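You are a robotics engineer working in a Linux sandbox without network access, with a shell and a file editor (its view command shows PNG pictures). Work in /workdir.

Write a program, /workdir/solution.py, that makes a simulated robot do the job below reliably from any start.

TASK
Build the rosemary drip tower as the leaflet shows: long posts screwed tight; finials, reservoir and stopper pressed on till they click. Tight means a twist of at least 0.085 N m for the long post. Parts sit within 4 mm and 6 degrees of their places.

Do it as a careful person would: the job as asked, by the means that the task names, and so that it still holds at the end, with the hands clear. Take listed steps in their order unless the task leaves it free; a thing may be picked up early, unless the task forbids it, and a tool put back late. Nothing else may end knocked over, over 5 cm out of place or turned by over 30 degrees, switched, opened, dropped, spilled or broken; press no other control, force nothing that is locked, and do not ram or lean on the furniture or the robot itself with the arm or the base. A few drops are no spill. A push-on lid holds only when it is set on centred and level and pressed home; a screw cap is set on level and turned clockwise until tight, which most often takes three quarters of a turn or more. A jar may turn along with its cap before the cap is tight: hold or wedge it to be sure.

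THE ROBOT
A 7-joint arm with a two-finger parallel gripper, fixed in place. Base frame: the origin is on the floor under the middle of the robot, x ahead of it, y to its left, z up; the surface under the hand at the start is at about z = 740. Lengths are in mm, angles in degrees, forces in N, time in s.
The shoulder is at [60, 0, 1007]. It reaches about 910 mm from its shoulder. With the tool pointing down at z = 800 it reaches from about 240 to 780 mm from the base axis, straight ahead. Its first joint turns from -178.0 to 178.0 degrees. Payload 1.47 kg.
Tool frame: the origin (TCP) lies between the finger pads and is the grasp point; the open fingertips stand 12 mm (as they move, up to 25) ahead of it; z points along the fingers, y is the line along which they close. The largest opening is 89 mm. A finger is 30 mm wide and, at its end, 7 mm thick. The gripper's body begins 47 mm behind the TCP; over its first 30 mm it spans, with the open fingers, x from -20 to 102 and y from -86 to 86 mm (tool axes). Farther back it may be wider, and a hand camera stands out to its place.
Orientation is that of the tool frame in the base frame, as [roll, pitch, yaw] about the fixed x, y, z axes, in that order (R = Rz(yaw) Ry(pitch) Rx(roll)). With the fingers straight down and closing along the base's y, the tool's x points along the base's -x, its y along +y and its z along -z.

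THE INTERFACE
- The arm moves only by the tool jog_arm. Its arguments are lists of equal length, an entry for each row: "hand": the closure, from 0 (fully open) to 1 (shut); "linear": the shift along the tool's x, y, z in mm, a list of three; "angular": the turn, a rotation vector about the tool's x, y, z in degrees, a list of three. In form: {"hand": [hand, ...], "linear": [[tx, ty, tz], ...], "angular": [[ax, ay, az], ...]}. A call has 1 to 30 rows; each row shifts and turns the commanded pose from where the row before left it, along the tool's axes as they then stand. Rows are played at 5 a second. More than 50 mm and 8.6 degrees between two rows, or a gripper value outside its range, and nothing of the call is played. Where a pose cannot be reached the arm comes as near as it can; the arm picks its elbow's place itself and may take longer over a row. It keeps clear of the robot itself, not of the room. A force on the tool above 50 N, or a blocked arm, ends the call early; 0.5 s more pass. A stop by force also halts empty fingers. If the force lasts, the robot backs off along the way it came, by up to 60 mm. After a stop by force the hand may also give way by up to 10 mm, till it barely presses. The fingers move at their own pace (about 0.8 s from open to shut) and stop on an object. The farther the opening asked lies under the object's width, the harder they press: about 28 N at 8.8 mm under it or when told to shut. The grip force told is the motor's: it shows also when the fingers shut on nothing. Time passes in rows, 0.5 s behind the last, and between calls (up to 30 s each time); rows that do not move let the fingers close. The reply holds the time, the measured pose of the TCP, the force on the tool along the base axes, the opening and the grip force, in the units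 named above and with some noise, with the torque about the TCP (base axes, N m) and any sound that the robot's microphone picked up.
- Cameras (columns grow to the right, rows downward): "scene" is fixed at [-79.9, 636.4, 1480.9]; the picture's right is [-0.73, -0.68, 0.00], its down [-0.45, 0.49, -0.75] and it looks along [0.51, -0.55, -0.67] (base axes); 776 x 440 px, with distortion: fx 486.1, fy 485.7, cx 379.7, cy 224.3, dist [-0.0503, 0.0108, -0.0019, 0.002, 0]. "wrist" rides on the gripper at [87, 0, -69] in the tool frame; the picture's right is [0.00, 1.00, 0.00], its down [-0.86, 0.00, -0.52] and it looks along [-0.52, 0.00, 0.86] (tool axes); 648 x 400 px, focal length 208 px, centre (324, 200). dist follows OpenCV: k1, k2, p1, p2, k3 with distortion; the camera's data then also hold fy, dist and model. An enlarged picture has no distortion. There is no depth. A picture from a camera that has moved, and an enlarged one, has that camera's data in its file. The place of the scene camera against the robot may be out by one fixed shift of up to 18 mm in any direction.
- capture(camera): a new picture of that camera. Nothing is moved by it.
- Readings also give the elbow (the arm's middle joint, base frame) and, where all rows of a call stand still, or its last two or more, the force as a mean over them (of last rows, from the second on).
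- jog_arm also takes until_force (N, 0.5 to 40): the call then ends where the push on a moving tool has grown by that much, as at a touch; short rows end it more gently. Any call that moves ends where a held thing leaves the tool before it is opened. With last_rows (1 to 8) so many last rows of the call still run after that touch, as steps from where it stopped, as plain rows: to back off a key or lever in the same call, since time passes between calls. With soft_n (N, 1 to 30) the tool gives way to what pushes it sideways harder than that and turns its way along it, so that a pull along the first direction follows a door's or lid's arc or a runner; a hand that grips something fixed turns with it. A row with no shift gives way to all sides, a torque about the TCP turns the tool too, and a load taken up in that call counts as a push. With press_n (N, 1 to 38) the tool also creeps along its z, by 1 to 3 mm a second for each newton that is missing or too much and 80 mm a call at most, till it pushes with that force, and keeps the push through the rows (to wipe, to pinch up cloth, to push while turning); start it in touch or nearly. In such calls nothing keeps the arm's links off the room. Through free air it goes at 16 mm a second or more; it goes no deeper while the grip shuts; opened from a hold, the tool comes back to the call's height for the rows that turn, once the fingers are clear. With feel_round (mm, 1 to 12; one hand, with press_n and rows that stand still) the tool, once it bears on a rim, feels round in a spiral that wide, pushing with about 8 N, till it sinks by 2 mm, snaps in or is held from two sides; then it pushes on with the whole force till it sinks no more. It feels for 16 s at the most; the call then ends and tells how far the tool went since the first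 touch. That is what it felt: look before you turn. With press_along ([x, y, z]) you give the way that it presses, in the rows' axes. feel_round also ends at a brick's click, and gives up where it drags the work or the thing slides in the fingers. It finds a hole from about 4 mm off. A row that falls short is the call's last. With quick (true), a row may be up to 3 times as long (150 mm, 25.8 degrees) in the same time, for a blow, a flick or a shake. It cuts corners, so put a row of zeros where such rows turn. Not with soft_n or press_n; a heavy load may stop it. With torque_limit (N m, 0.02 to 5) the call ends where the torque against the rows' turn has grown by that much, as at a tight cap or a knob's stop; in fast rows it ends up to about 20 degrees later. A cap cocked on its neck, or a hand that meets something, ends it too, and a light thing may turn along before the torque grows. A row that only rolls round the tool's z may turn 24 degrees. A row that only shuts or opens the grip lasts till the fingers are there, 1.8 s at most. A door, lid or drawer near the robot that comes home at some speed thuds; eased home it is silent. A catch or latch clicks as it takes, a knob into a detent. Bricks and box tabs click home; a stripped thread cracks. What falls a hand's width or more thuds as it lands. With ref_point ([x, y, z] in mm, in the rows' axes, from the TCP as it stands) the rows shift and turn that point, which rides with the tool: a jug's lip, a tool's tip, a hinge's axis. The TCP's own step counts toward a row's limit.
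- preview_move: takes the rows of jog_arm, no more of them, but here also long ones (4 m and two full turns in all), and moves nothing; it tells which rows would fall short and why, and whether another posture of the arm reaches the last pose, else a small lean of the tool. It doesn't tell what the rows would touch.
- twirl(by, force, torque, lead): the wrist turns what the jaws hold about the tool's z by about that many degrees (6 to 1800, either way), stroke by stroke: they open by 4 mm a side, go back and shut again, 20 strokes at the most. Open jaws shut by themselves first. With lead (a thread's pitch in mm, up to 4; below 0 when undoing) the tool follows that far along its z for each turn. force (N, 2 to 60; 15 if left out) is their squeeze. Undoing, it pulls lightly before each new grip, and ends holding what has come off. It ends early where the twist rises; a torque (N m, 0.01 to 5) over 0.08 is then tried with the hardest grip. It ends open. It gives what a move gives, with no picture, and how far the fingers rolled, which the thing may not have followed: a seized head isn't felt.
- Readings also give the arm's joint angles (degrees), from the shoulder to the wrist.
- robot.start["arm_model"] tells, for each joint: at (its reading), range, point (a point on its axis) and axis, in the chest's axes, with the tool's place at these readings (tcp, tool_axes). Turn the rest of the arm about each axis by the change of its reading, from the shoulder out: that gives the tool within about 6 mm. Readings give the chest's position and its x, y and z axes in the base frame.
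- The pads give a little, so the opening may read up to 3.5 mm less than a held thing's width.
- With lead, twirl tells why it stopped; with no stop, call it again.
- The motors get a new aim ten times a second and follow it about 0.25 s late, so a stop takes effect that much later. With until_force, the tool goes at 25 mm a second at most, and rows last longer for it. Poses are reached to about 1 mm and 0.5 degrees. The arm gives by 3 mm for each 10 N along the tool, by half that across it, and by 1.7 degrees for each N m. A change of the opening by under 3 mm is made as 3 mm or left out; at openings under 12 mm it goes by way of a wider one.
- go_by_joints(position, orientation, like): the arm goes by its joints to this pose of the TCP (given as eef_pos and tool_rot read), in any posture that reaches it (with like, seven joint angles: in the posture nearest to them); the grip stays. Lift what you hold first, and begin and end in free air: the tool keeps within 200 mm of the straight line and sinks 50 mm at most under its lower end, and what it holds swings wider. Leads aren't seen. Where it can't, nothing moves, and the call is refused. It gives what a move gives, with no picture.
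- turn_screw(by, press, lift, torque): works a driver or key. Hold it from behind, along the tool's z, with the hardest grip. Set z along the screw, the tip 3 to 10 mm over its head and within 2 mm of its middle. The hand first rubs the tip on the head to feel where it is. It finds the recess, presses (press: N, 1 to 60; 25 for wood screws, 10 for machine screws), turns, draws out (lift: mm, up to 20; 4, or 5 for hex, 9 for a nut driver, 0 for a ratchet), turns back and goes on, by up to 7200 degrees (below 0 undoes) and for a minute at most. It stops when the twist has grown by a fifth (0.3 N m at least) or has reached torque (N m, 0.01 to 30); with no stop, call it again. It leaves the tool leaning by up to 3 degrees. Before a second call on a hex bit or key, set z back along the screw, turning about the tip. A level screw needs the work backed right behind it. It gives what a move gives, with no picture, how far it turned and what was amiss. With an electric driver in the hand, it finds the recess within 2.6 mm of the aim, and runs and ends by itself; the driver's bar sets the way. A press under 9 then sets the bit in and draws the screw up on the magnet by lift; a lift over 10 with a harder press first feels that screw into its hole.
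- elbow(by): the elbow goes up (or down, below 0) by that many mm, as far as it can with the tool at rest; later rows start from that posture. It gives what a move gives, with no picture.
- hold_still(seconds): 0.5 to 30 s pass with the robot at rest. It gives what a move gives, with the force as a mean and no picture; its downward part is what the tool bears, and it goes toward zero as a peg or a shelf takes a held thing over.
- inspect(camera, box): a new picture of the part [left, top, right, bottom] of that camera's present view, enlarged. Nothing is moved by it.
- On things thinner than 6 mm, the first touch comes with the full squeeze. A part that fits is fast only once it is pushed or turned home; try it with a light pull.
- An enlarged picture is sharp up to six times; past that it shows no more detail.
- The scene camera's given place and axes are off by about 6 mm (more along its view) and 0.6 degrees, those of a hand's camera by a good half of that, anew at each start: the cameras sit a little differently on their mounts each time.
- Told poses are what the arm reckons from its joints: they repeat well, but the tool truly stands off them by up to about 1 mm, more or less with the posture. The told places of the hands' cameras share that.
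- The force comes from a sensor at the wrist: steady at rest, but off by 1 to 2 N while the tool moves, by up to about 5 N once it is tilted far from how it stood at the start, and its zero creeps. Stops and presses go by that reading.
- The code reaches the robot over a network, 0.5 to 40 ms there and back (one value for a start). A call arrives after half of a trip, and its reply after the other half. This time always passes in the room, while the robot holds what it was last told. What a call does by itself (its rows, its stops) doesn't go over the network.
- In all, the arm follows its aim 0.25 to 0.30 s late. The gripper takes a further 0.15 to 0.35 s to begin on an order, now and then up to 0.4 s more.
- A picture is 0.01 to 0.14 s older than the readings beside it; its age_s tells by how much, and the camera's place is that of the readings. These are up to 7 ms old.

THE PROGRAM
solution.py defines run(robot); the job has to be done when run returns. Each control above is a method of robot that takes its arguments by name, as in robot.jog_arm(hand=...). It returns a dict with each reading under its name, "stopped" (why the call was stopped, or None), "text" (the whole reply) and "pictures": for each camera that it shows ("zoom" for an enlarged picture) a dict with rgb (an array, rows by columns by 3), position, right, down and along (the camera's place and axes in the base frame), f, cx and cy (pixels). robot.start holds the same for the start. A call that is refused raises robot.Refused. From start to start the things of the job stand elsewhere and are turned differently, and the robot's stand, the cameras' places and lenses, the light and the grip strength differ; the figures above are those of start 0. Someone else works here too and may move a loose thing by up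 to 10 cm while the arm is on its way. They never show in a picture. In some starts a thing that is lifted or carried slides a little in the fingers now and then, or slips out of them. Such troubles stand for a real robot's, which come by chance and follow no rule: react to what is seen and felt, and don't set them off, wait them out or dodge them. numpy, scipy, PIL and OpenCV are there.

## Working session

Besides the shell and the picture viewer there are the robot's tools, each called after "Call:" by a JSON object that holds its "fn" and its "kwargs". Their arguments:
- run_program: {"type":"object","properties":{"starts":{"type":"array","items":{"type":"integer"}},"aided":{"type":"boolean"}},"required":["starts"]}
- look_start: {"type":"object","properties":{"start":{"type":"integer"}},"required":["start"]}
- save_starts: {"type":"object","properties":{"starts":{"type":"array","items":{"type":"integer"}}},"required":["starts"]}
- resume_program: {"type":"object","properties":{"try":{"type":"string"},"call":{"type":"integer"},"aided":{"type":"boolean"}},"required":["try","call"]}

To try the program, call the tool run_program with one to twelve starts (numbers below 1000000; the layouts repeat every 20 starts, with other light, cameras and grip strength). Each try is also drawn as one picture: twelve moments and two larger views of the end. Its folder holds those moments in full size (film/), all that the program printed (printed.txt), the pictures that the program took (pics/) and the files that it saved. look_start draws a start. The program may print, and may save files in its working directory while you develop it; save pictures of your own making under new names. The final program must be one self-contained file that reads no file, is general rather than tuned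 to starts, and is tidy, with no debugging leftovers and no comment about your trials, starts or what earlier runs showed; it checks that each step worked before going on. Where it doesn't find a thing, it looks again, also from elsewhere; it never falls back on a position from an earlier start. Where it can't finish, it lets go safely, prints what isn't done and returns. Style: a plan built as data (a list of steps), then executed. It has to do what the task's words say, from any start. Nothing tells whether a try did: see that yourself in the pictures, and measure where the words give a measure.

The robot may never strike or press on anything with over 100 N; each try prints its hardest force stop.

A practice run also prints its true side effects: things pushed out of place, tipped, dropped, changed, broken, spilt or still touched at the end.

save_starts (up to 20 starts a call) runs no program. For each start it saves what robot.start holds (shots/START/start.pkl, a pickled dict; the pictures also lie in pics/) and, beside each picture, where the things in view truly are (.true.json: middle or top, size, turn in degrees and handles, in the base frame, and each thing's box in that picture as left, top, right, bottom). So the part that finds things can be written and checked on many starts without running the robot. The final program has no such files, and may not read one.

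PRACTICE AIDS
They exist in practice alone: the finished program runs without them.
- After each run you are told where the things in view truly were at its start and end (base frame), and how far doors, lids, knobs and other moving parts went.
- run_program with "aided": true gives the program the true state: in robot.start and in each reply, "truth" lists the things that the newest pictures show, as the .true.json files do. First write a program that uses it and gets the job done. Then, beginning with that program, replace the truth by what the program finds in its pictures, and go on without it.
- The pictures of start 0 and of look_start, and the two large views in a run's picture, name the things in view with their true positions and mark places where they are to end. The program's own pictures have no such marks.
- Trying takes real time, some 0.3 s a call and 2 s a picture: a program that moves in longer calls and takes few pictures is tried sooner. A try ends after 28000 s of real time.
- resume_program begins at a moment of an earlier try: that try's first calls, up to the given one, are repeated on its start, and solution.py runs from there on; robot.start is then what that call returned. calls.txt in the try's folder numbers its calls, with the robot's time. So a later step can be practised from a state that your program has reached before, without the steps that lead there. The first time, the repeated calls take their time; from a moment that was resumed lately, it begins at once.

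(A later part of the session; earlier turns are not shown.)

View /tmp/m0.png

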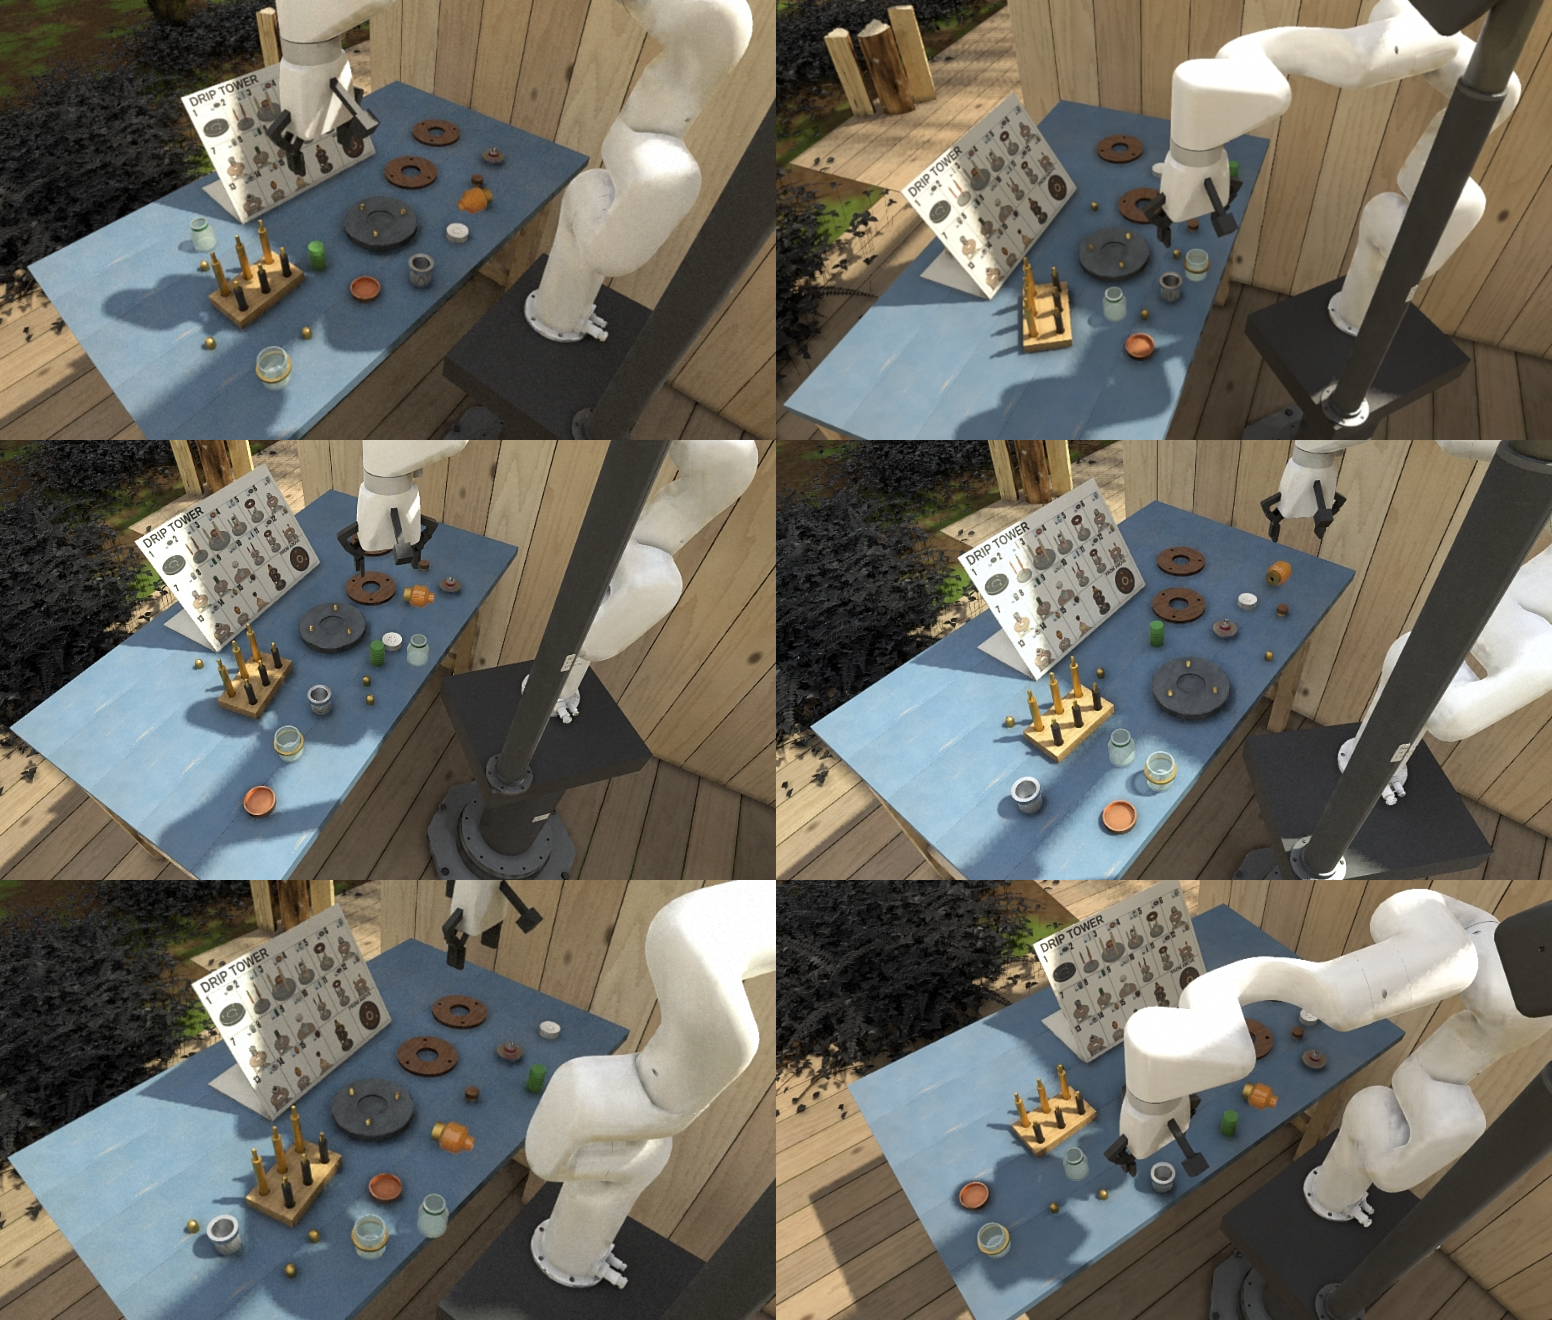

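View /workdir/runs/003_start1/pics/001_zoom.png

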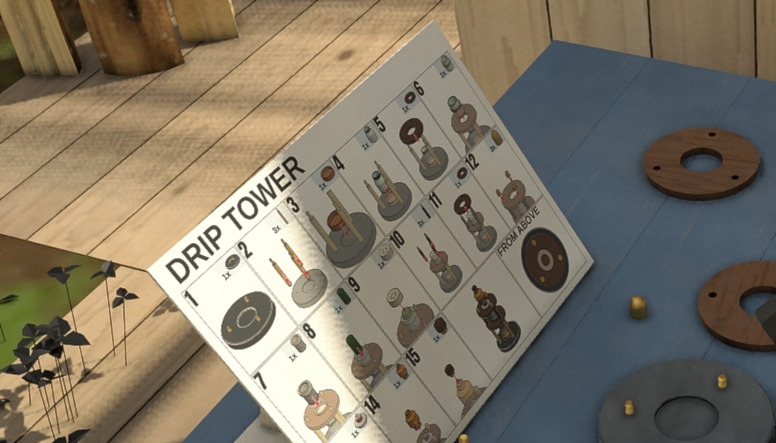

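```bash
cd /workdir; python3 - <<'EOF'
import json,glob,numpy as np,pickle
names={}
for i in range(20):
    d=pickle.load(open(f'shots/{i}/start.pkl','rb'))
    T={}
    for c in ['scene','wrist']:
        for t in json.load(open(f'shots/{i}/pics/000_{c}.true.json'))['things']:
            T[(t['name'],tuple(t['centre']))]=t
            names.setdefault(t['name'],set()).add((tuple(t['size']),tuple(t['foot_top_z']),t['tilt'],tuple(sorted(t.keys()))))
    s=d['pictures']['scene']; w=d['pictures']['wrist']
    print(i,d['eef_pos'],d['tool_rot'],d['chest position'],d['joint angles'],'cam',s['position'],s['f'],w['f'],w['rgb'].shape,s['rgb'].shape)
    print('   ',[(k[0],[int(x) for x in k[1][:2]],int(np.hypot(*k[1][:2]))) for k in T])
for n,v in names.items(): print(n,v)
EOF
```

```text
0 [397.4, 254.3, 1078.4] [180.0, 0.0, 180.0] [-0.0, 0.1, 1007.0] [38.6, -11.0, -1.4, 110.3, -0.3, 80.6, -142.7] cam [ -79.9  636.4 1480.9] 486.1 208.4 (400, 648, 3) (440, 776, 3)
    [('tower base', [478, 42], 479), ('short post', [494, 400], 635), ('short post', [497, 345], 605), ('short post', [500, 291], 578), ('ring shelf', [559, -161], 581), ('ring shelf', [631, -360], 726), ('drip dish', [368, 205], 421), ('small carafe', [719, 346], 797), ('infusion cup', [344, 444], 561), ('steel filter', [308, 108], 326), ('rosemary pod', [489, 220], 536), ('spreader lid', [332, -50], 335), ('drip valve', [437, -354], 562), ('long post', [548, 403], 680), ('finial', [657, 386], 762), ('long post', [551, 348], 651)]
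1 [139.4, 384.4, 1081.1] [180.0, 0.0, 180.0] [-0.0, 0.2, 1007.2] [77.7, -16.7, 0.5, 115.4, 0.1, 81.3, -101.8] cam [-466.3  741.7 1719.6] 571.4 208.4 (400, 648, 3) (440, 776, 3)
    [('tower base', [447, 407], 604), ('short post', [278, 596], 657), ('short post', [331, 582], 669), ('short post', [384, 567], 684), ('ring shelf', [583, 264], 639), ('ring shelf', [847, 222], 875), ('drip dish', [182, 461], 495), ('small carafe', [290, 471], 553), ('infusion cup', [314, 260], 407), ('steel filter', [283, 341], 443), ('rosemary pod', [580, 3], 580), ('spreader lid', [697, 162], 715), ('long post', [292, 648], 710), ('finial', [631, 385], 739), ('long post', [345, 634], 721), ('finial', [253, 418], 488)]
2 [188.1, 341.1, 1059.0] [180.0, 0.0, -179.9] [0.0, 0.1, 1007.1] [70.5, -22.4, -0.9, 123.8, -0.4, 78.5, -110.3] cam [-479.   514.5 1571. ] 470.9 208.4 (400, 648, 3) (440, 776, 3)
    [('tower base', [375, 432], 572), ('short post', [176, 637], 660), ('short post', [221, 606], 645), ('short post', [267, 575], 633), ('ring shelf', [511, 303], 594), ('ring shelf', [724, 248], 765), ('drip dish', [-51, 642], 644), ('small carafe', [230, 255], 343), ('infusion cup', [47, 573], 574), ('steel filter', [141, 497], 516), ('rosemary pod', [244, 348], 425), ('spreader lid', [294, 300], 420), ('drip valve', [460, 95], 469), ('long post', [207, 682], 712), ('finial', [133, 391], 413), ('long post', [252, 651], 698)]
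3 [458.9, 60.4, 1010.2] [-180.0, 0.0, 180.0] [-0.1, 0.1, 1007.1] [91.4, -44.2, -62.9, 121.8, -38.6, 83.9, -138.2] cam [-406.   473.4 1551.9] 499.6 208.4 (400, 648, 3) (440, 776, 3)
    [('tower base', [300, 301], 424), ('short post', [188, 580], 609), ('short post', [226, 540], 585), ('short post', [263, 501], 565), ('ring shelf', [589, 274], 649), ('ring shelf', [783, 232], 816), ('drip dish', [24, 481], 481), ('small carafe', [153, 463], 487), ('infusion cup', [90, 399], 409), ('steel filter', [76, 635], 639), ('rosemary pod', [460, 350], 578), ('spreader lid', [572, 98], 580), ('drip valve', [472, 183], 506), ('long post', [227, 618], 658), ('finial', [373, 488], 614), ('long post', [265, 578], 635)]
4 [426.0, -175.6, 1072.7] [179.9, 0.0, 179.9] [-0.0, 0.1, 1007.1] [-45.0, -14.8, 16.7, 114.2, 4.3, 80.1, 150.6] cam [ -30.5  555.6 1533.3] 542.5 208.4 (400, 648, 3) (440, 776, 3)
    [('tower base', [516, -17], 516), ('short post', [452, 254], 518), ('short post', [466, 201], 507), ('short post', [479, 148], 501), ('ring shelf', [546, -231], 592), ('ring shelf', [598, -423], 732), ('drip dish', [363, 111], 379), ('small carafe', [257, 112], 280), ('infusion cup', [305, 212], 371), ('steel filter', [478, 367], 602), ('rosemary pod', [312, -301], 433), ('spreader lid', [391, -502], 636), ('drip valve', [413, -361], 548), ('long post', [504, 268], 570), ('finial', [546, 389], 670), ('long post', [518, 214], 560)]
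5 [243.2, 330.8, 1009.0] [-179.8, 0.0, -180.0] [-0.2, 0.1, 1006.9] [59.5, -19.0, 1.4, 129.1, 0.4, 70.0, -119.3] cam [ -85.9  597.1 1744.7] 537.5 208.4 (400, 648, 3) (440, 776, 3)
    [('tower base', [467, 145], 488), ('short post', [524, 415], 668), ('short post', [528, 360], 639), ('short post', [532, 305], 613), ('ring shelf', [481, -148], 503), ('ring shelf', [583, -356], 683), ('drip dish', [499, 588], 771), ('small carafe', [426, 389], 576), ('infusion cup', [379, 601], 710), ('steel filter', [292, 267], 395), ('rosemary pod', [308, 70], 315), ('spreader lid', [436, -330], 546), ('drip valve', [327, -229], 399), ('long post', [577, 419], 713), ('finial', [343, 378], 510), ('long post', [582, 364], 686)]
6 [124.0, 406.5, 996.5] [180.0, 0.0, -180.0] [0.0, -0.1, 1006.9] [81.0, -12.1, 0.1, 124.9, 0.0, 67.3, -99.0] cam [-458.6  570.9 1441.3] 571.4 208.4 (400, 648, 3) (440, 776, 3)
    [('tower base', [423, 427], 601), ('short post', [158, 667], 685), ('short post', [206, 641], 673), ('short post', [255, 615], 665), ('ring shelf', [584, 306], 659), ('ring shelf', [801, 180], 820), ('drip dish', [275, 516], 584), ('small carafe', [58, 481], 484), ('infusion cup', [148, 546], 565), ('steel filter', [227, 364], 428), ('rosemary pod', [598, 92], 605), ('spreader lid', [421, 87], 429), ('drip valve', [340, 295], 450), ('long post', [183, 715], 738), ('finial', [170, 447], 478), ('long post', [232, 689], 727)]
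7 [391.4, -9.4, 1049.6] [-180.0, 0.0, -180.0] [0.2, 0.1, 1007.0] [53.0, -40.7, -39.4, 129.0, -24.5, 85.1, -156.6] cam [-432.   478.7 2009.1] 552.7 208.4 (400, 648, 3) (440, 776, 3)
    [('tower base', [495, 387], 628), ('short post', [239, 614], 658), ('short post', [293, 601], 668), ('short post', [346, 589], 683), ('ring shelf', [679, 267], 729), ('ring shelf', [837, 121], 845), ('drip dish', [108, 615], 624), ('small carafe', [243, 506], 561), ('infusion cup', [274, 414], 496), ('steel filter', [127, 490], 506), ('rosemary pod', [584, 195], 615), ('spreader lid', [517, 138], 535), ('drip valve', [358, 217], 418), ('long post', [251, 666], 711), ('finial', [163, 383], 416), ('long post', [305, 654], 721)]
8 [390.7, 362.0, 1072.8] [180.0, 0.0, 180.0] [-0.0, 0.1, 1006.9] [47.4, 2.2, 0.1, 97.0, 0.0, 80.8, -132.4] cam [ 160.8   42.5 2197.2] 571.4 208.4 (400, 648, 3) (440, 776, 3)
    [('tower base', [552, 376], 667), ('short post', [303, 610], 681), ('short post', [344, 573], 668), ('short post', [385, 536], 659), ('ring shelf', [692, 237], 731), ('ring shelf', [889, 166], 904), ('drip dish', [412, 772], 875), ('small carafe', [431, 452], 624), ('infusion cup', [329, 410], 525), ('steel filter', [207, 445], 490), ('rosemary pod', [406, 173], 441), ('spreader lid', [578, 26], 578), ('drip valve', [556, 120], 568), ('long post', [339, 650], 733), ('finial', [463, 267], 534), ('long post', [380, 613], 721)]
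9 [169.5, 345.1, 1091.4] [180.0, 0.0, -179.9] [0.1, 0.0, 1006.9] [73.6, -22.4, -0.9, 118.5, -0.3, 83.8, -107.3] cam [-772.9  389.  1664.5] 571.4 208.4 (400, 648, 3) (440, 776, 3)
    [('tower base', [289, 394], 488), ('short post', [262, 608], 662), ('short post', [298, 567], 640), ('short post', [335, 526], 623), ('ring shelf', [572, 280], 636), ('ring shelf', [615, 24], 615), ('drip dish', [63, 679], 681), ('small carafe', [-12, 642], 642), ('infusion cup', [100, 501], 510), ('steel filter', [429, 227], 485), ('rosemary pod', [657, 348], 743), ('spreader lid', [456, 353], 576), ('drip valve', [430, 75], 436), ('long post', [302, 644], 711), ('finial', [243, 796], 832), ('long post', [339, 603], 691)]
10 [199.2, 447.2, 1088.5] [179.8, -0.1, 179.8] [0.0, 0.0, 1007.0] [72.1, -2.0, 0.4, 99.4, 0.2, 82.5, -107.2] cam [-334.5  720.5 1391.2] 499.7 208.4 (400, 648, 3) (440, 776, 3)
    [('tower base', [488, 384], 620), ('short post', [250, 568], 620), ('short post', [298, 540], 616), ('short post', [346, 513], 618), ('ring shelf', [672, 251], 717), ('ring shelf', [830, 146], 842), ('drip dish', [243, 750], 788), ('small carafe', [231, 363], 430), ('infusion cup', [152, 493], 515), ('steel filter', [126, 637], 649), ('rosemary pod', [299, 275], 406), ('spreader lid', [298, 411], 507), ('drip valve', [617, 87], 623), ('long post', [277, 614], 673), ('finial', [190, 416], 457), ('long post', [325, 587], 670)]
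11 [388.6, -45.5, 1079.3] [180.0, 0.0, -180.0] [0.1, 0.2, 1007.1] [-80.4, -50.3, 45.0, 122.6, 33.2, 96.6, 136.5] cam [-343.5  536.2 1589.3] 519.9 208.4 (400, 648, 3) (440, 776, 3)
    [('tower base', [353, 393], 528), ('short post', [201, 670], 699), ('short post', [241, 631], 675), ('short post', [280, 593], 655), ('ring shelf', [545, 320], 632), ('ring shelf', [654, 202], 684), ('drip dish', [111, 776], 783), ('small carafe', [61, 692], 694), ('infusion cup', [102, 461], 472), ('steel filter', [234, 293], 374), ('rosemary pod', [207, 485], 527), ('spreader lid', [396, 151], 423), ('drip valve', [560, 90], 567), ('long post', [239, 709], 748), ('finial', [77, 597], 601), ('long post', [278, 670], 725)]
12 [111.6, 366.7, 1053.6] [180.0, 0.0, -179.9] [0.0, 0.0, 1007.0] [81.6, -21.2, 0.3, 123.7, 0.1, 77.5, -98.2] cam [-389.2  846.6 1457.2] 434.8 208.4 (400, 648, 3) (440, 776, 3)
    [('tower base', [341, 510], 613), ('short post', [164, 692], 711), ('short post', [207, 658], 689), ('short post', [251, 625], 673), ('ring shelf', [499, 318], 591), ('ring shelf', [711, 150], 726), ('drip dish', [-21, 683], 683), ('small carafe', [137, 609], 624), ('infusion cup', [20, 554], 554), ('steel filter', [194, 431], 472), ('rosemary pod', [441, 79], 448), ('spreader lid', [299, 285], 413), ('drip valve', [585, 220], 625), ('long post', [197, 734], 759), ('finial', [122, 766], 775), ('long post', [240, 701], 740)]
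13 [179.1, 393.4, 1092.7] [180.0, 0.0, -180.0] [0.0, -0.1, 1007.0] [71.8, -12.9, 1.2, 109.9, 0.2, 83.0, -107.1] cam [-436.3  504.8 1375.6] 486.4 208.4 (400, 648, 3) (440, 776, 3)
    [('tower base', [328, 357], 484), ('short post', [215, 587], 625), ('short post', [257, 551], 607), ('short post', [298, 515], 595), ('ring shelf', [550, 193], 582), ('ring shelf', [756, 114], 764), ('drip dish', [101, 578], 586), ('small carafe', [383, 711], 807), ('infusion cup', [-11, 550], 550), ('steel filter', [99, 431], 442), ('rosemary pod', [363, 169], 400), ('spreader lid', [456, 113], 469), ('drip valve', [524, 433], 679), ('long post', [251, 627], 675), ('finial', [166, 323], 363), ('long post', [292, 591], 659)]
14 [157.5, 456.9, 1062.6] [180.0, 0.0, 180.0] [0.2, 0.0, 1006.9] [75.5, -2.4, 2.4, 103.9, 0.1, 78.5, -102.2] cam [-510.8  677.3 1449.3] 485.5 208.4 (400, 648, 3) (440, 776, 3)
    [('tower base', [340, 441], 556), ('short post', [190, 660], 686), ('short post', [231, 624], 665), ('short post', [273, 588], 648), ('ring shelf', [540, 377], 658), ('ring shelf', [712, 230], 748), ('drip dish', [-46, 567], 568), ('small carafe', [35, 478], 479), ('infusion cup', [30, 723], 723), ('steel filter', [140, 532], 550), ('rosemary pod', [276, 217], 351), ('spreader lid', [390, 234], 454), ('drip valve', [479, 97], 488), ('long post', [225, 701], 736), ('finial', [334, 750], 821), ('long post', [267, 665], 716)]
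15 [367.3, 137.2, 1022.0] [-180.0, 0.2, -179.8] [-0.0, 0.1, 1006.9] [63.0, -33.4, -30.9, 133.6, -17.0, 76.4, -139.6] cam [-666.8  406.3 1635.7] 571.4 208.4 (400, 648, 3) (440, 776, 3)
    [('tower base', [417, 379], 563), ('short post', [227, 640], 679), ('short post', [245, 588], 637), ('short post', [262, 536], 596), ('ring shelf', [573, 272], 634), ('ring shelf', [859, 208], 883), ('drip dish', [226, 410], 468), ('small carafe', [155, 516], 538), ('infusion cup', [297, 256], 392), ('steel filter', [194, 309], 364), ('rosemary pod', [334, 178], 378), ('spreader lid', [498, 16], 498), ('drip valve', [668, 139], 682), ('long post', [278, 657], 713), ('finial', [-5, 522], 522), ('long post', [296, 605], 673)]
16 [424.5, 324.5, 1014.5] [-180.0, 0.1, 179.9] [-0.1, 0.1, 1007.1] [39.8, 1.9, 1.9, 106.9, -0.1, 71.1, -138.2] cam [-504.1  343.7 1479.8] 571.4 208.4 (400, 648, 3) (440, 776, 3)
    [('tower base', [470, 498], 684), ('short post', [252, 667], 713), ('short post', [301, 642], 709), ('short post', [351, 617], 709), ('ring shelf', [657, 286], 716), ('ring shelf', [902, 172], 918), ('drip dish', [154, 614], 633), ('small carafe', [261, 534], 594), ('infusion cup', [168, 492], 519), ('steel filter', [45, 640], 641), ('rosemary pod', [574, 131], 588), ('spreader lid', [496, 180], 527), ('drip valve', [656, 72], 659), ('long post', [277, 715], 766), ('finial', [304, 326], 445), ('long post', [326, 690], 763)]
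17 [274.7, 275.6, 1024.1] [180.0, 0.0, -179.9] [0.1, -0.1, 1006.9] [51.6, -25.2, 0.4, 131.8, 0.1, 73.4, -128.1] cam [-294.9  571.  1521.2] 444.0 208.4 (400, 648, 3) (440, 776, 3)
    [('tower base', [324, 422], 532), ('short post', [182, 636], 661), ('short post', [221, 597], 636), ('short post', [260, 559], 616), ('ring shelf', [533, 350], 637), ('ring shelf', [696, 28], 696), ('drip dish', [84, 457], 464), ('small carafe', [167, 735], 753), ('infusion cup', [154, 541], 562), ('steel filter', [207, 338], 396), ('rosemary pod', [505, 106], 516), ('spreader lid', [308, 234], 386), ('drip valve', [744, 292], 799), ('long post', [219, 674], 708), ('finial', [98, 584], 592), ('long post', [259, 636], 686)]
18 [453.7, 92.9, 1050.3] [180.0, 0.0, 180.0] [-0.1, -0.1, 1007.0] [93.8, -39.8, -59.6, 116.2, -33.5, 87.1, -136.9] cam [-397.7  445.6 1515.4] 482.2 208.4 (400, 648, 3) (440, 776, 3)
    [('tower base', [313, 267], 411), ('short post', [223, 599], 639), ('short post', [262, 560], 618), ('short post', [301, 522], 602), ('ring shelf', [648, 291], 710), ('ring shelf', [793, 30], 793), ('drip dish', [164, 545], 569), ('small carafe', [27, 570], 570), ('infusion cup', [279, 432], 514), ('steel filter', [461, 312], 556), ('rosemary pod', [467, 98], 477), ('spreader lid', [398, 381], 550), ('drip valve', [435, 172], 467), ('long post', [260, 638], 688), ('finial', [436, 518], 677), ('long post', [300, 599], 669)]
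19 [183.0, 443.6, 1002.5] [-180.0, 0.0, -179.9] [0.1, 0.1, 1006.9] [71.7, -3.0, 2.7, 114.4, 0.1, 68.6, -105.7] cam [-141.4  598.7 1715.7] 450.8 208.4 (400, 648, 3) (440, 776, 3)
    [('tower base', [443, 442], 625), ('short post', [320, 671], 743), ('short post', [354, 628], 720), ('short post', [388, 584], 701), ('ring shelf', [645, 373], 745), ('ring shelf', [825, 180], 844), ('drip dish', [88, 645], 650), ('small carafe', [306, 803], 859), ('infusion cup', [263, 420], 495), ('steel filter', [256, 597], 649), ('rosemary pod', [687, 64], 689), ('spreader lid', [554, 247], 606), ('long post', [363, 704], 792), ('finial', [214, 455], 502), ('long post', [396, 661], 770), ('finial', [451, 269], 525)]
tower base {((166.0, 166.0, 35.0), (740.0, 775.0), 0, ('box', 'centre', 'foot_top_z', 'name', 'size', 'tilt', 'yaw'))}
short post {((16.0, 16.0, 90.0), (746.0, 836.0), 0, ('box', 'centre', 'foot_top_z', 'name', 'size', 'tilt', 'yaw')), ((16.0, 16.0, 90.0), (746.0, 836.0), 0, ('centre', 'foot_top_z', 'name', 'size', 'tilt', 'yaw'))}
ring shelf {((136.0, 136.0, 10.0), (740.0, 750.0), 0, ('centre', 'foot_top_z', 'name', 'size', 'tilt', 'yaw')), ((136.0, 136.0, 10.0), (740.0, 750.0), 0, ('box', 'centre', 'foot_top_z', 'name', 'size', 'tilt', 'yaw'))}
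drip dish {((59.0, 59.0, 15.0), (740.0, 755.0), 0, ('centre', 'foot_top_z', 'name', 'size', 'tilt', 'yaw')), ((59.0, 59.0, 15.0), (740.0, 755.0), 0, ('box', 'centre', 'foot_top_z', 'name', 'size', 'tilt', 'yaw'))}
small carafe {((50.0, 50.0, 66.0), (740.0, 806.0), 0, ('centre', 'foot_top_z', 'name', 'size', 'tilt', 'yaw')), ((50.0, 50.0, 66.0), (740.0, 806.0), 0, ('box', 'centre', 'foot_top_z', 'name', 'size', 'tilt', 'yaw'))}
infusion cup {((58.0, 58.0, 60.0), (740.0, 800.0), 0, ('box', 'centre', 'foot_top_z', 'name', 'size', 'tilt', 'yaw')), ((58.0, 58.0, 60.0), (740.0, 800.0), 0, ('centre', 'foot_top_z', 'name', 'size', 'tilt', 'yaw'))}
steel filter {((49.0, 49.0, 52.0), (740.0, 792.0), 0, ('box', 'centre', 'foot_top_z', 'name', 'size', 'tilt', 'yaw')), ((49.0, 49.0, 52.0), (740.0, 792.0), 0, ('centre', 'foot_top_z', 'name', 'size', 'tilt', 'yaw'))}
rosemary pod {((33.0, 33.0, 58.0), (740.0, 798.0), 0, ('box', 'centre', 'foot_top_z', 'name', 'size', 'tilt', 'yaw')), ((33.0, 33.0, 58.0), (740.0, 798.0), 0, ('centre', 'foot_top_z', 'name', 'size', 'tilt', 'yaw'))}
spreader lid {((47.0, 47.0, 17.0), (740.0, 757.0), 0, ('centre', 'foot_top_z', 'name', 'size', 'tilt', 'yaw')), ((47.0, 47.0, 17.0), (740.0, 757.0), 0, ('box', 'centre', 'foot_top_z', 'name', 'size', 'tilt', 'yaw'))}
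drip valve {((58.0, 58.0, 42.0), (740.0, 782.0), 0, ('box', 'centre', 'foot_top_z', 'name', 'size', 'tilt', 'yaw'))}
long post {((16.0, 16.0, 129.0), (746.0, 875.0), 0, ('box', 'centre', 'foot_top_z', 'name', 'size', 'tilt', 'yaw')), ((16.0, 16.0, 129.0), (746.0, 875.0), 0, ('centre', 'foot_top_z', 'name', 'size', 'tilt', 'yaw'))}
finial {((18.0, 18.0, 22.0), (740.0, 761.0), 0, ('box', 'centre', 'foot_top_z', 'name', 'size', 'tilt', 'yaw')), ((18.0, 18.0, 22.0), (740.0, 761.0), 0, ('centre', 'foot_top_z', 'name', 'size', 'tilt', 'yaw'))}
```

```bash
cd /workdir; cat > solution.py <<'EOF'
import numpy as np
from PIL import Image
def run(robot):
    for b in [[190,20,400,240]]+[[x,y,x+100,y+57] for y in (30,70,110,150,185) for x in (195,250,300)]:
        r=robot.inspect(camera="scene", box=b)
        print(r['text'])
EOF
```

```text
(no output)
```

Call:
{"fn": "run_program", "kwargs": {"starts": [4]}}

```text
start 4: the program ran to its end; ended at 0 s after 16 calls; force stops 0; side effects: none; picture: runs/004_start4/film.png
truly, at the start (base frame, mm): tower base middle [516.0, -17.0, 757.0], turned -85.0 degrees; short post middle [452.0, 254.0, 791.0], turned -75.0 degrees; short post middle [466.0, 201.0, 791.0], turned -75.0 degrees; short post middle [479.0, 148.0, 791.0], turned -75.0 degrees; ring shelf middle [546.0, -231.0, 745.0], turned 105.0 degrees; ring shelf middle [598.0, -423.0, 745.0], turned -76.0 degrees; drip dish middle [363.0, 111.0, 747.0], turned 178.0 degrees; small carafe middle [257.0, 112.0, 773.0], turned 120.0 degrees; infusion cup middle [305.0, 212.0, 770.0], turned 149.0 degrees; steel filter middle [478.0, 367.0, 766.0], turned -33.0 degrees; rosemary pod middle [312.0, -301.0, 769.0], turned 127.0 degrees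; spreader lid middle [391.0, -502.0, 748.0], turned 88.0 degrees; drip valve middle [413.0, -361.0, 761.0], turned 168.0 degrees; long post middle [504.0, 268.0, 810.0], turned -75.0 degrees; finial middle [546.0, 389.0, 751.0], turned 147.0 degrees; long post middle [518.0, 214.0, 810.0], turned -75.0 degrees
truly, at the end (base frame, mm): tower base middle [516.0, -17.0, 757.0], turned -85.0 degrees; short post middle [452.0, 254.0, 791.0], turned -75.0 degrees; short post middle [466.0, 201.0, 791.0], turned -75.0 degrees; short post middle [479.0, 148.0, 791.0], turned -75.0 degrees; ring shelf middle [546.0, -231.0, 745.0], turned 105.0 degrees; ring shelf middle [598.0, -423.0, 745.0], turned -76.0 degrees; drip dish middle [363.0, 111.0, 747.0], turned 178.0 degrees; small carafe middle [257.0, 112.0, 773.0], turned 120.0 degrees; infusion cup middle [305.0, 212.0, 770.0], turned 149.0 degrees; steel filter middle [478.0, 367.0, 766.0], turned -33.0 degrees; rosemary pod middle [312.0, -301.0, 769.0], turned 127.0 degrees; spreader lid middle [391.0, -502.0, 748.0], turned 88.0 degrees; drip valve middle [413.0, -361.0, 761.0], turned 168.0 degrees; long post middle [504.0, 268.0, 810.0], turned -75.0 degrees; finial middle [546.0, 389.0, 751.0], turned 147.0 degrees; long post middle [518.0, 214.0, 810.0], turned -75.0 degrees
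1.99 times; it has an f, cx and cy of its own
7.55 times; it has an f, cx and cy of its own
7.59 times; it has an f, cx and cy of its own
7.63 times; it has an f, cx and cy of its own
7.61 times; it has an f, cx and cy of its own
7.64 times; it has an f, cx and cy of its own
7.69 times; it has an f, cx and cy of its own
7.64 times; it has an f, cx and cy of its own
7.69 times; it has an f, cx and cy of its own
7.72 times; it has an f, cx and cy of its own
7.66 times; it has an f, cx and cy of its own
7.71 times; it has an f, cx and cy of its own
7.73 times; it has an f, cx and cy of its own
7.66 times; it has an f, cx and cy of its own
7.71 times; it has an f, cx and cy of its own
7.73 times; it has an f, cx and cy of its own
```

```bash
cd /workdir; cat > /tmp/rect.py <<'EOF'
import json,glob,numpy as np,cv2
D='runs/004_start4/pics/'
ims=[(cv2.imread(f),json.load(open(f[:-4]+'.json'))) for f in sorted(glob.glob(D+'*_zoom.png'))]
print(ims[0][1])
# mosaic into the first zoom's frame, 3.5 times larger
S=3.6
im0,c0=ims[0]
W,H=int(776*S),int(im0.shape[0]*S)
out=cv2.resize(im0,(W,H),interpolation=cv2.INTER_CUBIC)
for im,c in ims[1:]:
    k=c0['f']*S/c['f']
    M=np.array([[k,0,c0['cx']*S-k*c['cx']],[0,k,c0['cy']*S-k*c['cy']]])
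    w=cv2.warpAffine(im,M,(W,H),flags=cv2.INTER_CUBIC)
    m=cv2.warpAffine(np.ones(im.shape[:2],np.uint8),M,(W,H),flags=cv2.INTER_NEAREST)
    m=cv2.erode(m,np.ones((9,9)))
    out[m>0]=w[m>0]
cv2.imwrite('/tmp/mosaic.png',out)
print(out.shape)
cv2.imwrite('/tmp/mosaic_s.png',cv2.resize(out,None,fx=.5,fy=.5,interpolation=cv2.INTER_AREA))
EOF
python3 /tmp/rect.py
```

```text
{'position': [-30.5, 555.6, 1533.3], 'right': [-0.7304, -0.683, 0.0], 'down': [-0.4755, 0.5085, -0.7179], 'along': [0.4903, -0.5243, -0.6962], 'f': 1077.6, 'cx': 558.9, 'cy': 410.7, 'age_s': 0.084}
(1594, 2793, 3)
```

View /tmp/mosaic_s.png

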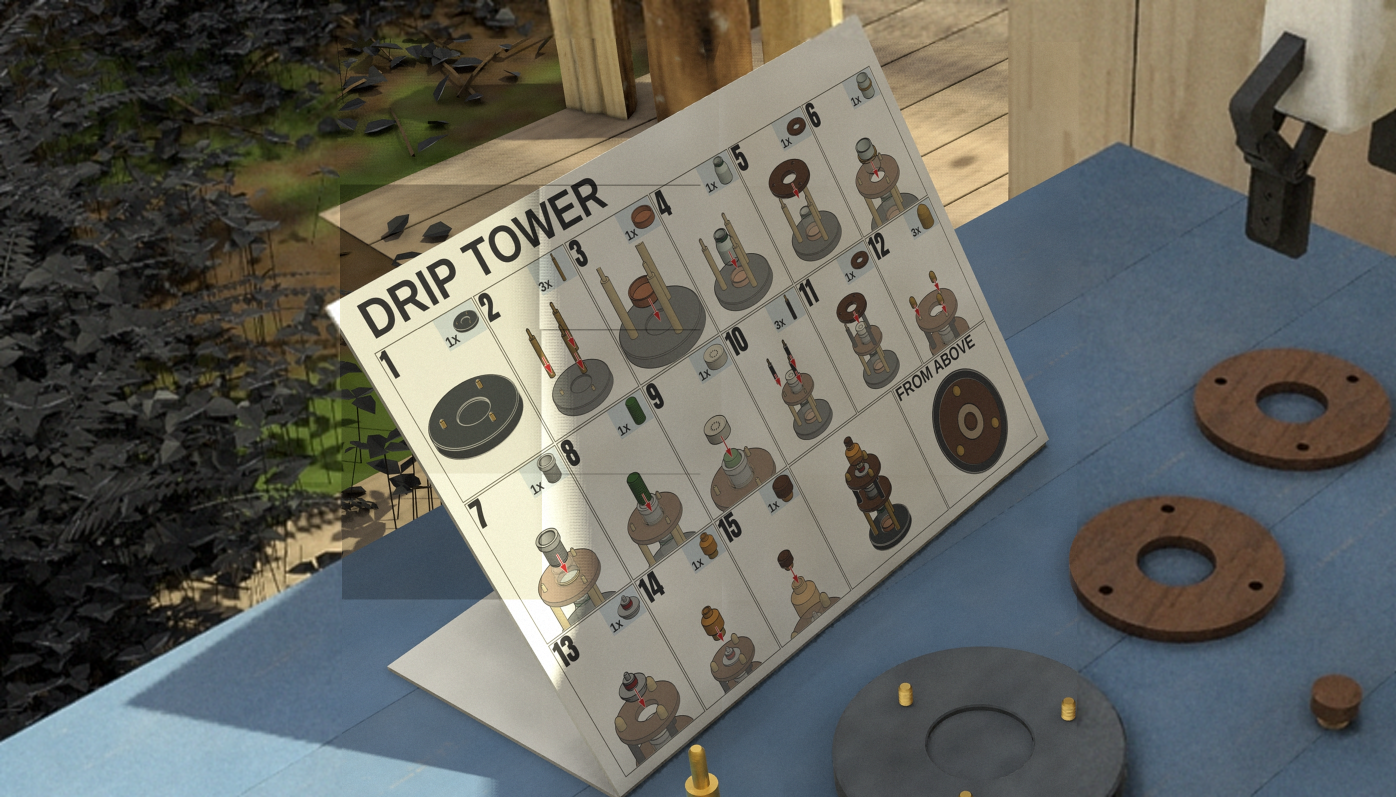

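```bash
cd /workdir; cat > /tmp/rect2.py <<'EOF'
import numpy as np,cv2
im=cv2.imread('/tmp/mosaic.png')
src=np.float32([[327,307],[857,15],[1047,443],[622,797]])*2
W,H=2400,1700
M=cv2.getPerspectiveTransform(src,np.float32([[0,0],[W,0],[W,H],[0,H]]))
o=cv2.warpPerspective(im,M,(W,H),flags=cv2.INTER_CUBIC)
cv2.imwrite('/tmp/leaf.png',o)
cv2.imwrite('/tmp/leafL.png',o[150:,:1250])
cv2.imwrite('/tmp/leafR.png',o[150:,1150:])
EOF
python3 /tmp/rect2.py
```

```text
(no output)
```

View /tmp/leafL.png

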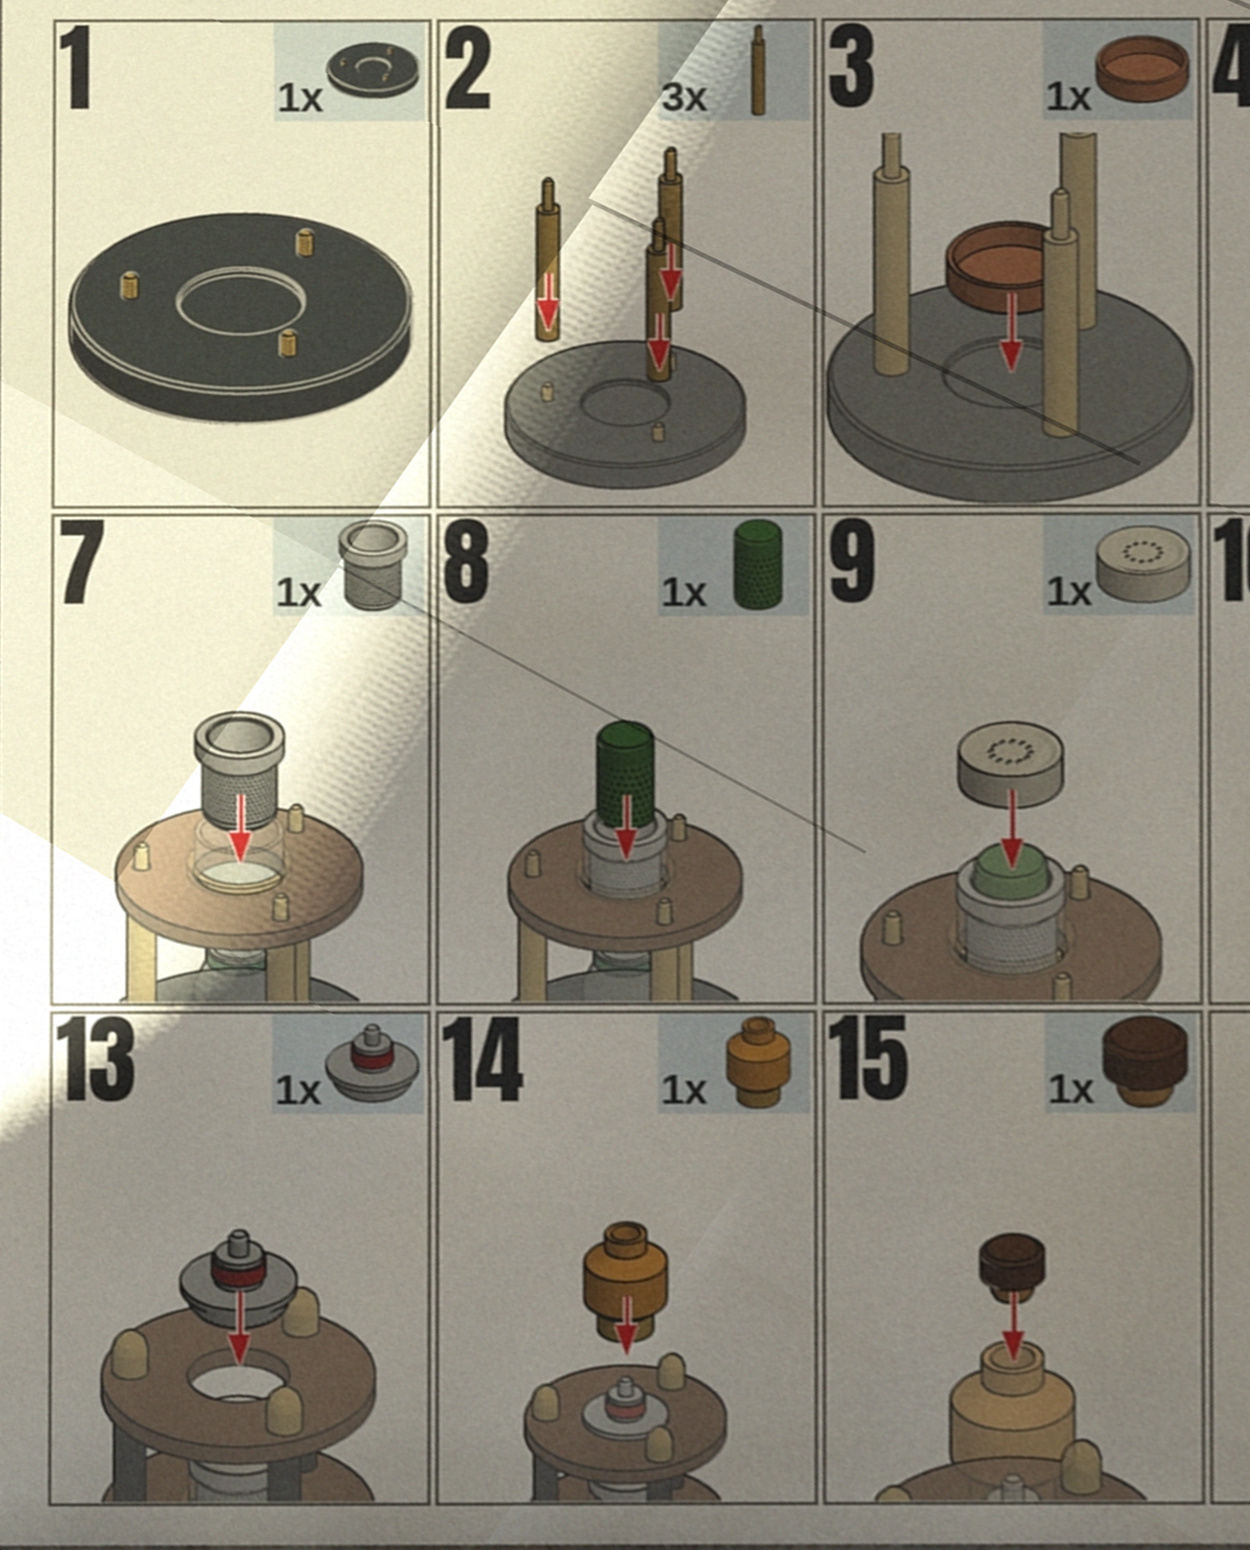

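View /tmp/leafR.png

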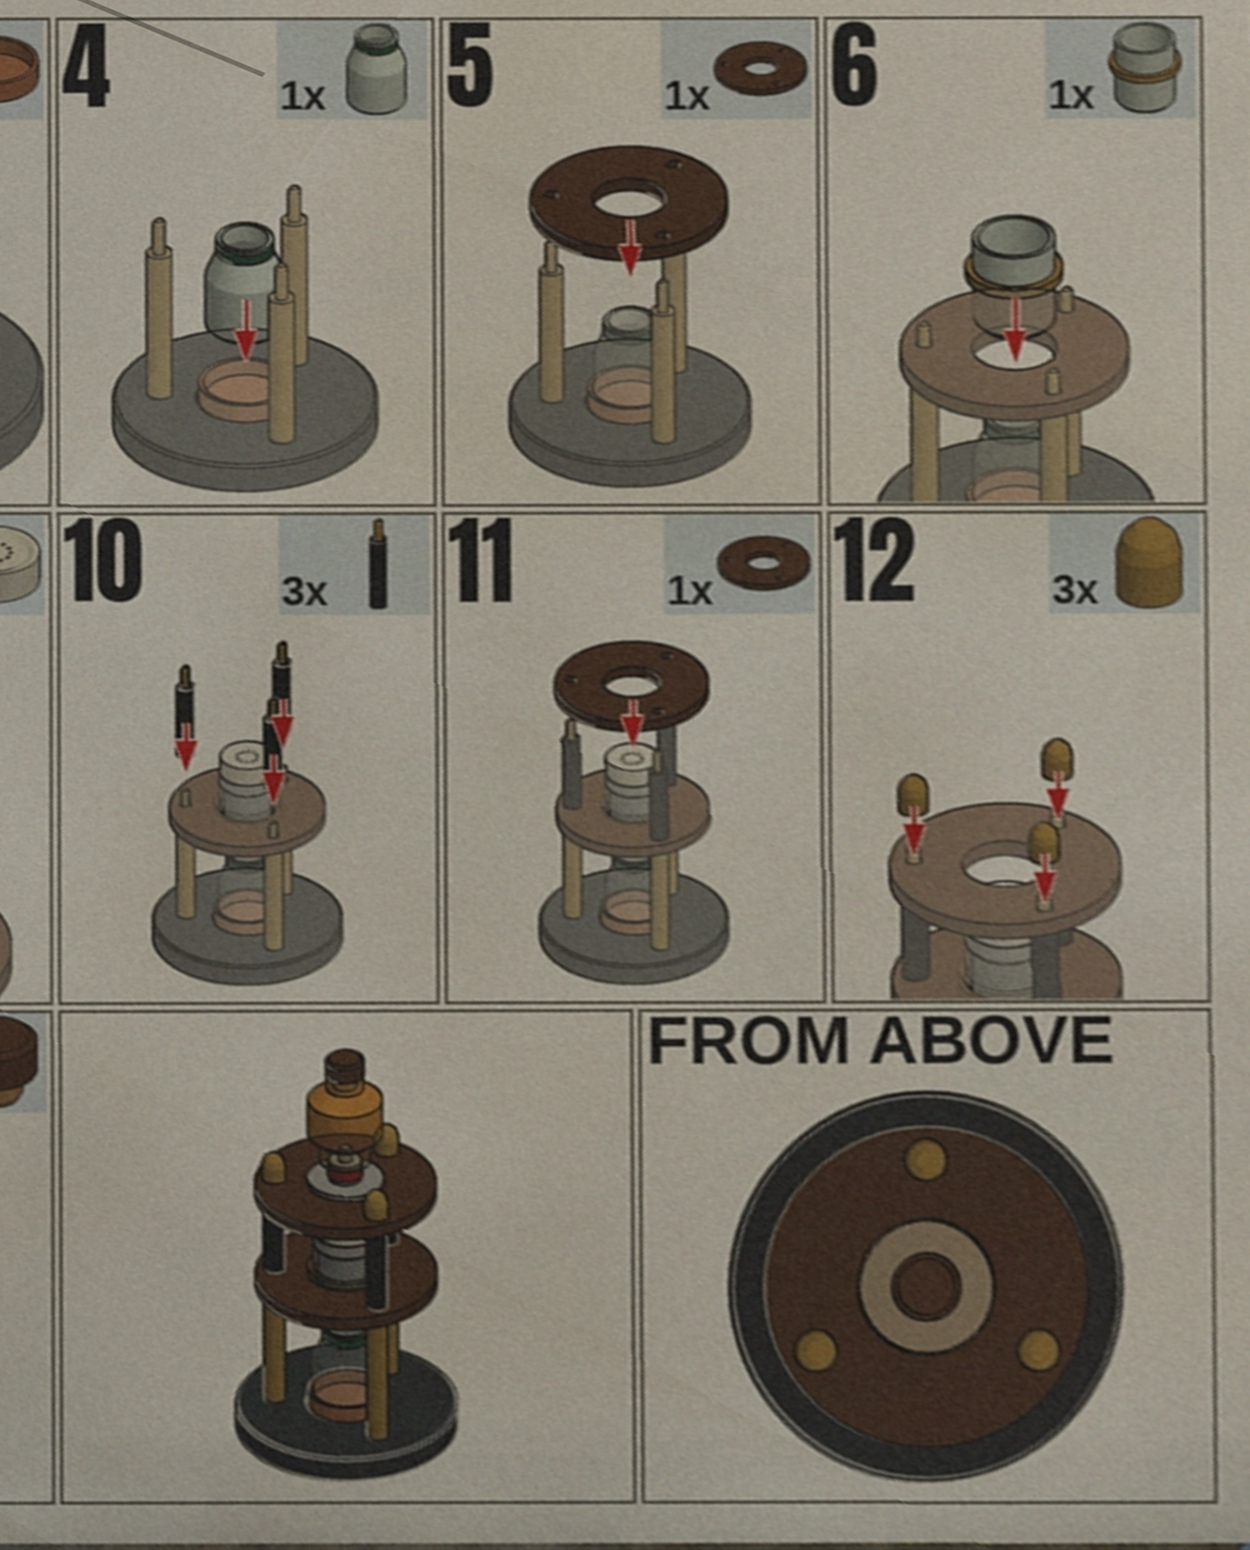

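```bash
cd /workdir; mkdir -p dev
cat > dev/lib0.py <<'EOF'
import numpy as np, pickle, time
from scipy.spatial.transform import Rotation as Rot
def Rdown(yaw, pitch=0., roll=0.):
    """tool z down, tool x toward azimuth yaw; then pitch about tool y, roll about tool x"""
    c,s=np.cos(np.radians(yaw)),np.sin(np.radians(yaw))
    R=np.array([[c,s,0],[s,-c,0],[0,0,-1.]])
    return R@Rot.from_euler('y',pitch,degrees=True).as_matrix()@Rot.from_euler('x',roll,degrees=True).as_matrix()
class Arm:
    def __init__(s,robot):
        s.r=robot; s.hand=0.; s.log=[]; s.take(robot.start)
    def take(s,r):
        if 'eef_pos' in r:
            s.last=r; s.p=np.array(r['eef_pos']); s.R=Rot.from_euler('xyz',r['tool_rot'],degrees=True).as_matrix(); s.q=np.array(r['joint angles'])
        return r
    def rows(s,p,R,step=45,turn=8):
        rv=Rot.from_matrix(s.R.T@R).as_rotvec()
        n=int(max(1,np.ceil(np.linalg.norm(p-s.p)/step),np.ceil(np.degrees(np.linalg.norm(rv))/turn)))
        L=[];A=[]
        for i in range(n):
            Ri=s.R@Rot.from_rotvec(rv*i/n).as_matrix()
            L.append((Ri.T@(p-s.p)/n).tolist());A.append((np.degrees(rv)/n).tolist())
        return L,A
    def go(s,p,R=None,hand=None,step=45,turn=8,**kw):
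        p=np.array(p,float); R=s.R if R is None else R
        if hand is not None: s.hand=hand
        L,A=s.rows(p,R,step,turn)
        for i in range(0,len(L),30):
            r=s.take(s.r.jog_arm(hand=[s.hand]*len(L[i:i+30]),linear=L[i:i+30],angular=A[i:i+30],**kw))
        print('go',p.round(1),'err',(s.p-p).round(2),np.degrees(Rot.from_matrix(R.T@s.R).as_rotvec()).round(2),'q',s.q,'F',r['force'],r['stopped'],'t',r['clock'])
        return r
    def grip(s,h,n=1):
        s.hand=h
        r=s.take(s.r.jog_arm(hand=[h]*n,linear=[[0,0,0]]*n,angular=[[0,0,0]]*n))
        print('grip',h,r['grip_width'],r['grasp_force'],r['eef_pos'],r['force'],r['clock'])
        return r
    def pic(s,cam,box=None,tag=''):
        r=s.r.capture(camera=cam) if box is None else s.r.inspect(camera=cam,box=[float(b) for b in box])
        P=list(r['pictures'].values())[0]
        s.log.append(dict(tag=tag,cam=cam,p=s.p.copy(),R=s.R.copy(),q=s.q.copy(),w=s.last['grip_width'],box=box,**{k:v for k,v in P.items() if k!='rgb'}))
        pickle.dump(s.log,open('log.pkl','wb'))
        return P
def proj(c,X):
    d=np.array(X,float)-c['position']; z=d@c['along']
    return np.array([c['cx']+c['f']*(d@c['right'])/z,c['cy']+c['f']*(d@c['down'])/z])
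EOF
cat > dev/e1.py <<'EOF'
def run(robot):
    a=Arm(robot); sc=robot.start['pictures']['scene']
    print(sc['position'],sc['right'],sc['along'])
    # gripper views
    p=np.array([330,230,1050.])
    az=np.degrees(np.arctan2(sc['along'][1],sc['along'][0]))
    def shot(tag):
        u=proj(sc,a.p-90*a.R[:,2]); a.pic('scene',[max(0,u[0]-170),max(0,u[1]-100),u[0]+170,u[1]+100],tag)
    a.go([380,0,1050],Rdown(-120))
    a.go(p,Rdown(az),hand=0); shot('a')
    a.grip(1);shot('a1')
    a.go(p,Rdown(az+90)); shot('b1')
    a.grip(0);shot('b')
    a.go(p,Rdown(az+180)); shot('c')
    a.grip(.35);shot('c35')
    a.grip(1);shot('c1')
    a.go(p,Rdown(az+180,-40)); shot('d1')
    a.grip(0);shot('d0')
    a.go(p,Rdown(az+90)); 
    a.go(p,Rdown(az+90,0,-40)); shot('e0')
    a.go(p,Rdown(az+90,0,40)); shot('f0')
    a.go(p,Rdown(az+90))
    for h in [0,.2,.4,.6,.8,.9,1]:
        a.grip(h); a.pic('wrist',None,'h%.1f'%h)
    a.grip(0)
    print(a.last['text'])
    for x,y in [(380,250),(480,0),(450,-300)]:
        a.go([x,y,1000],Rdown(np.degrees(np.arctan2(y,x-60)),15)); a.pic('wrist',None,'top')
EOF
cat dev/lib0.py dev/e1.py > solution.py
```

```text
(no output)
```

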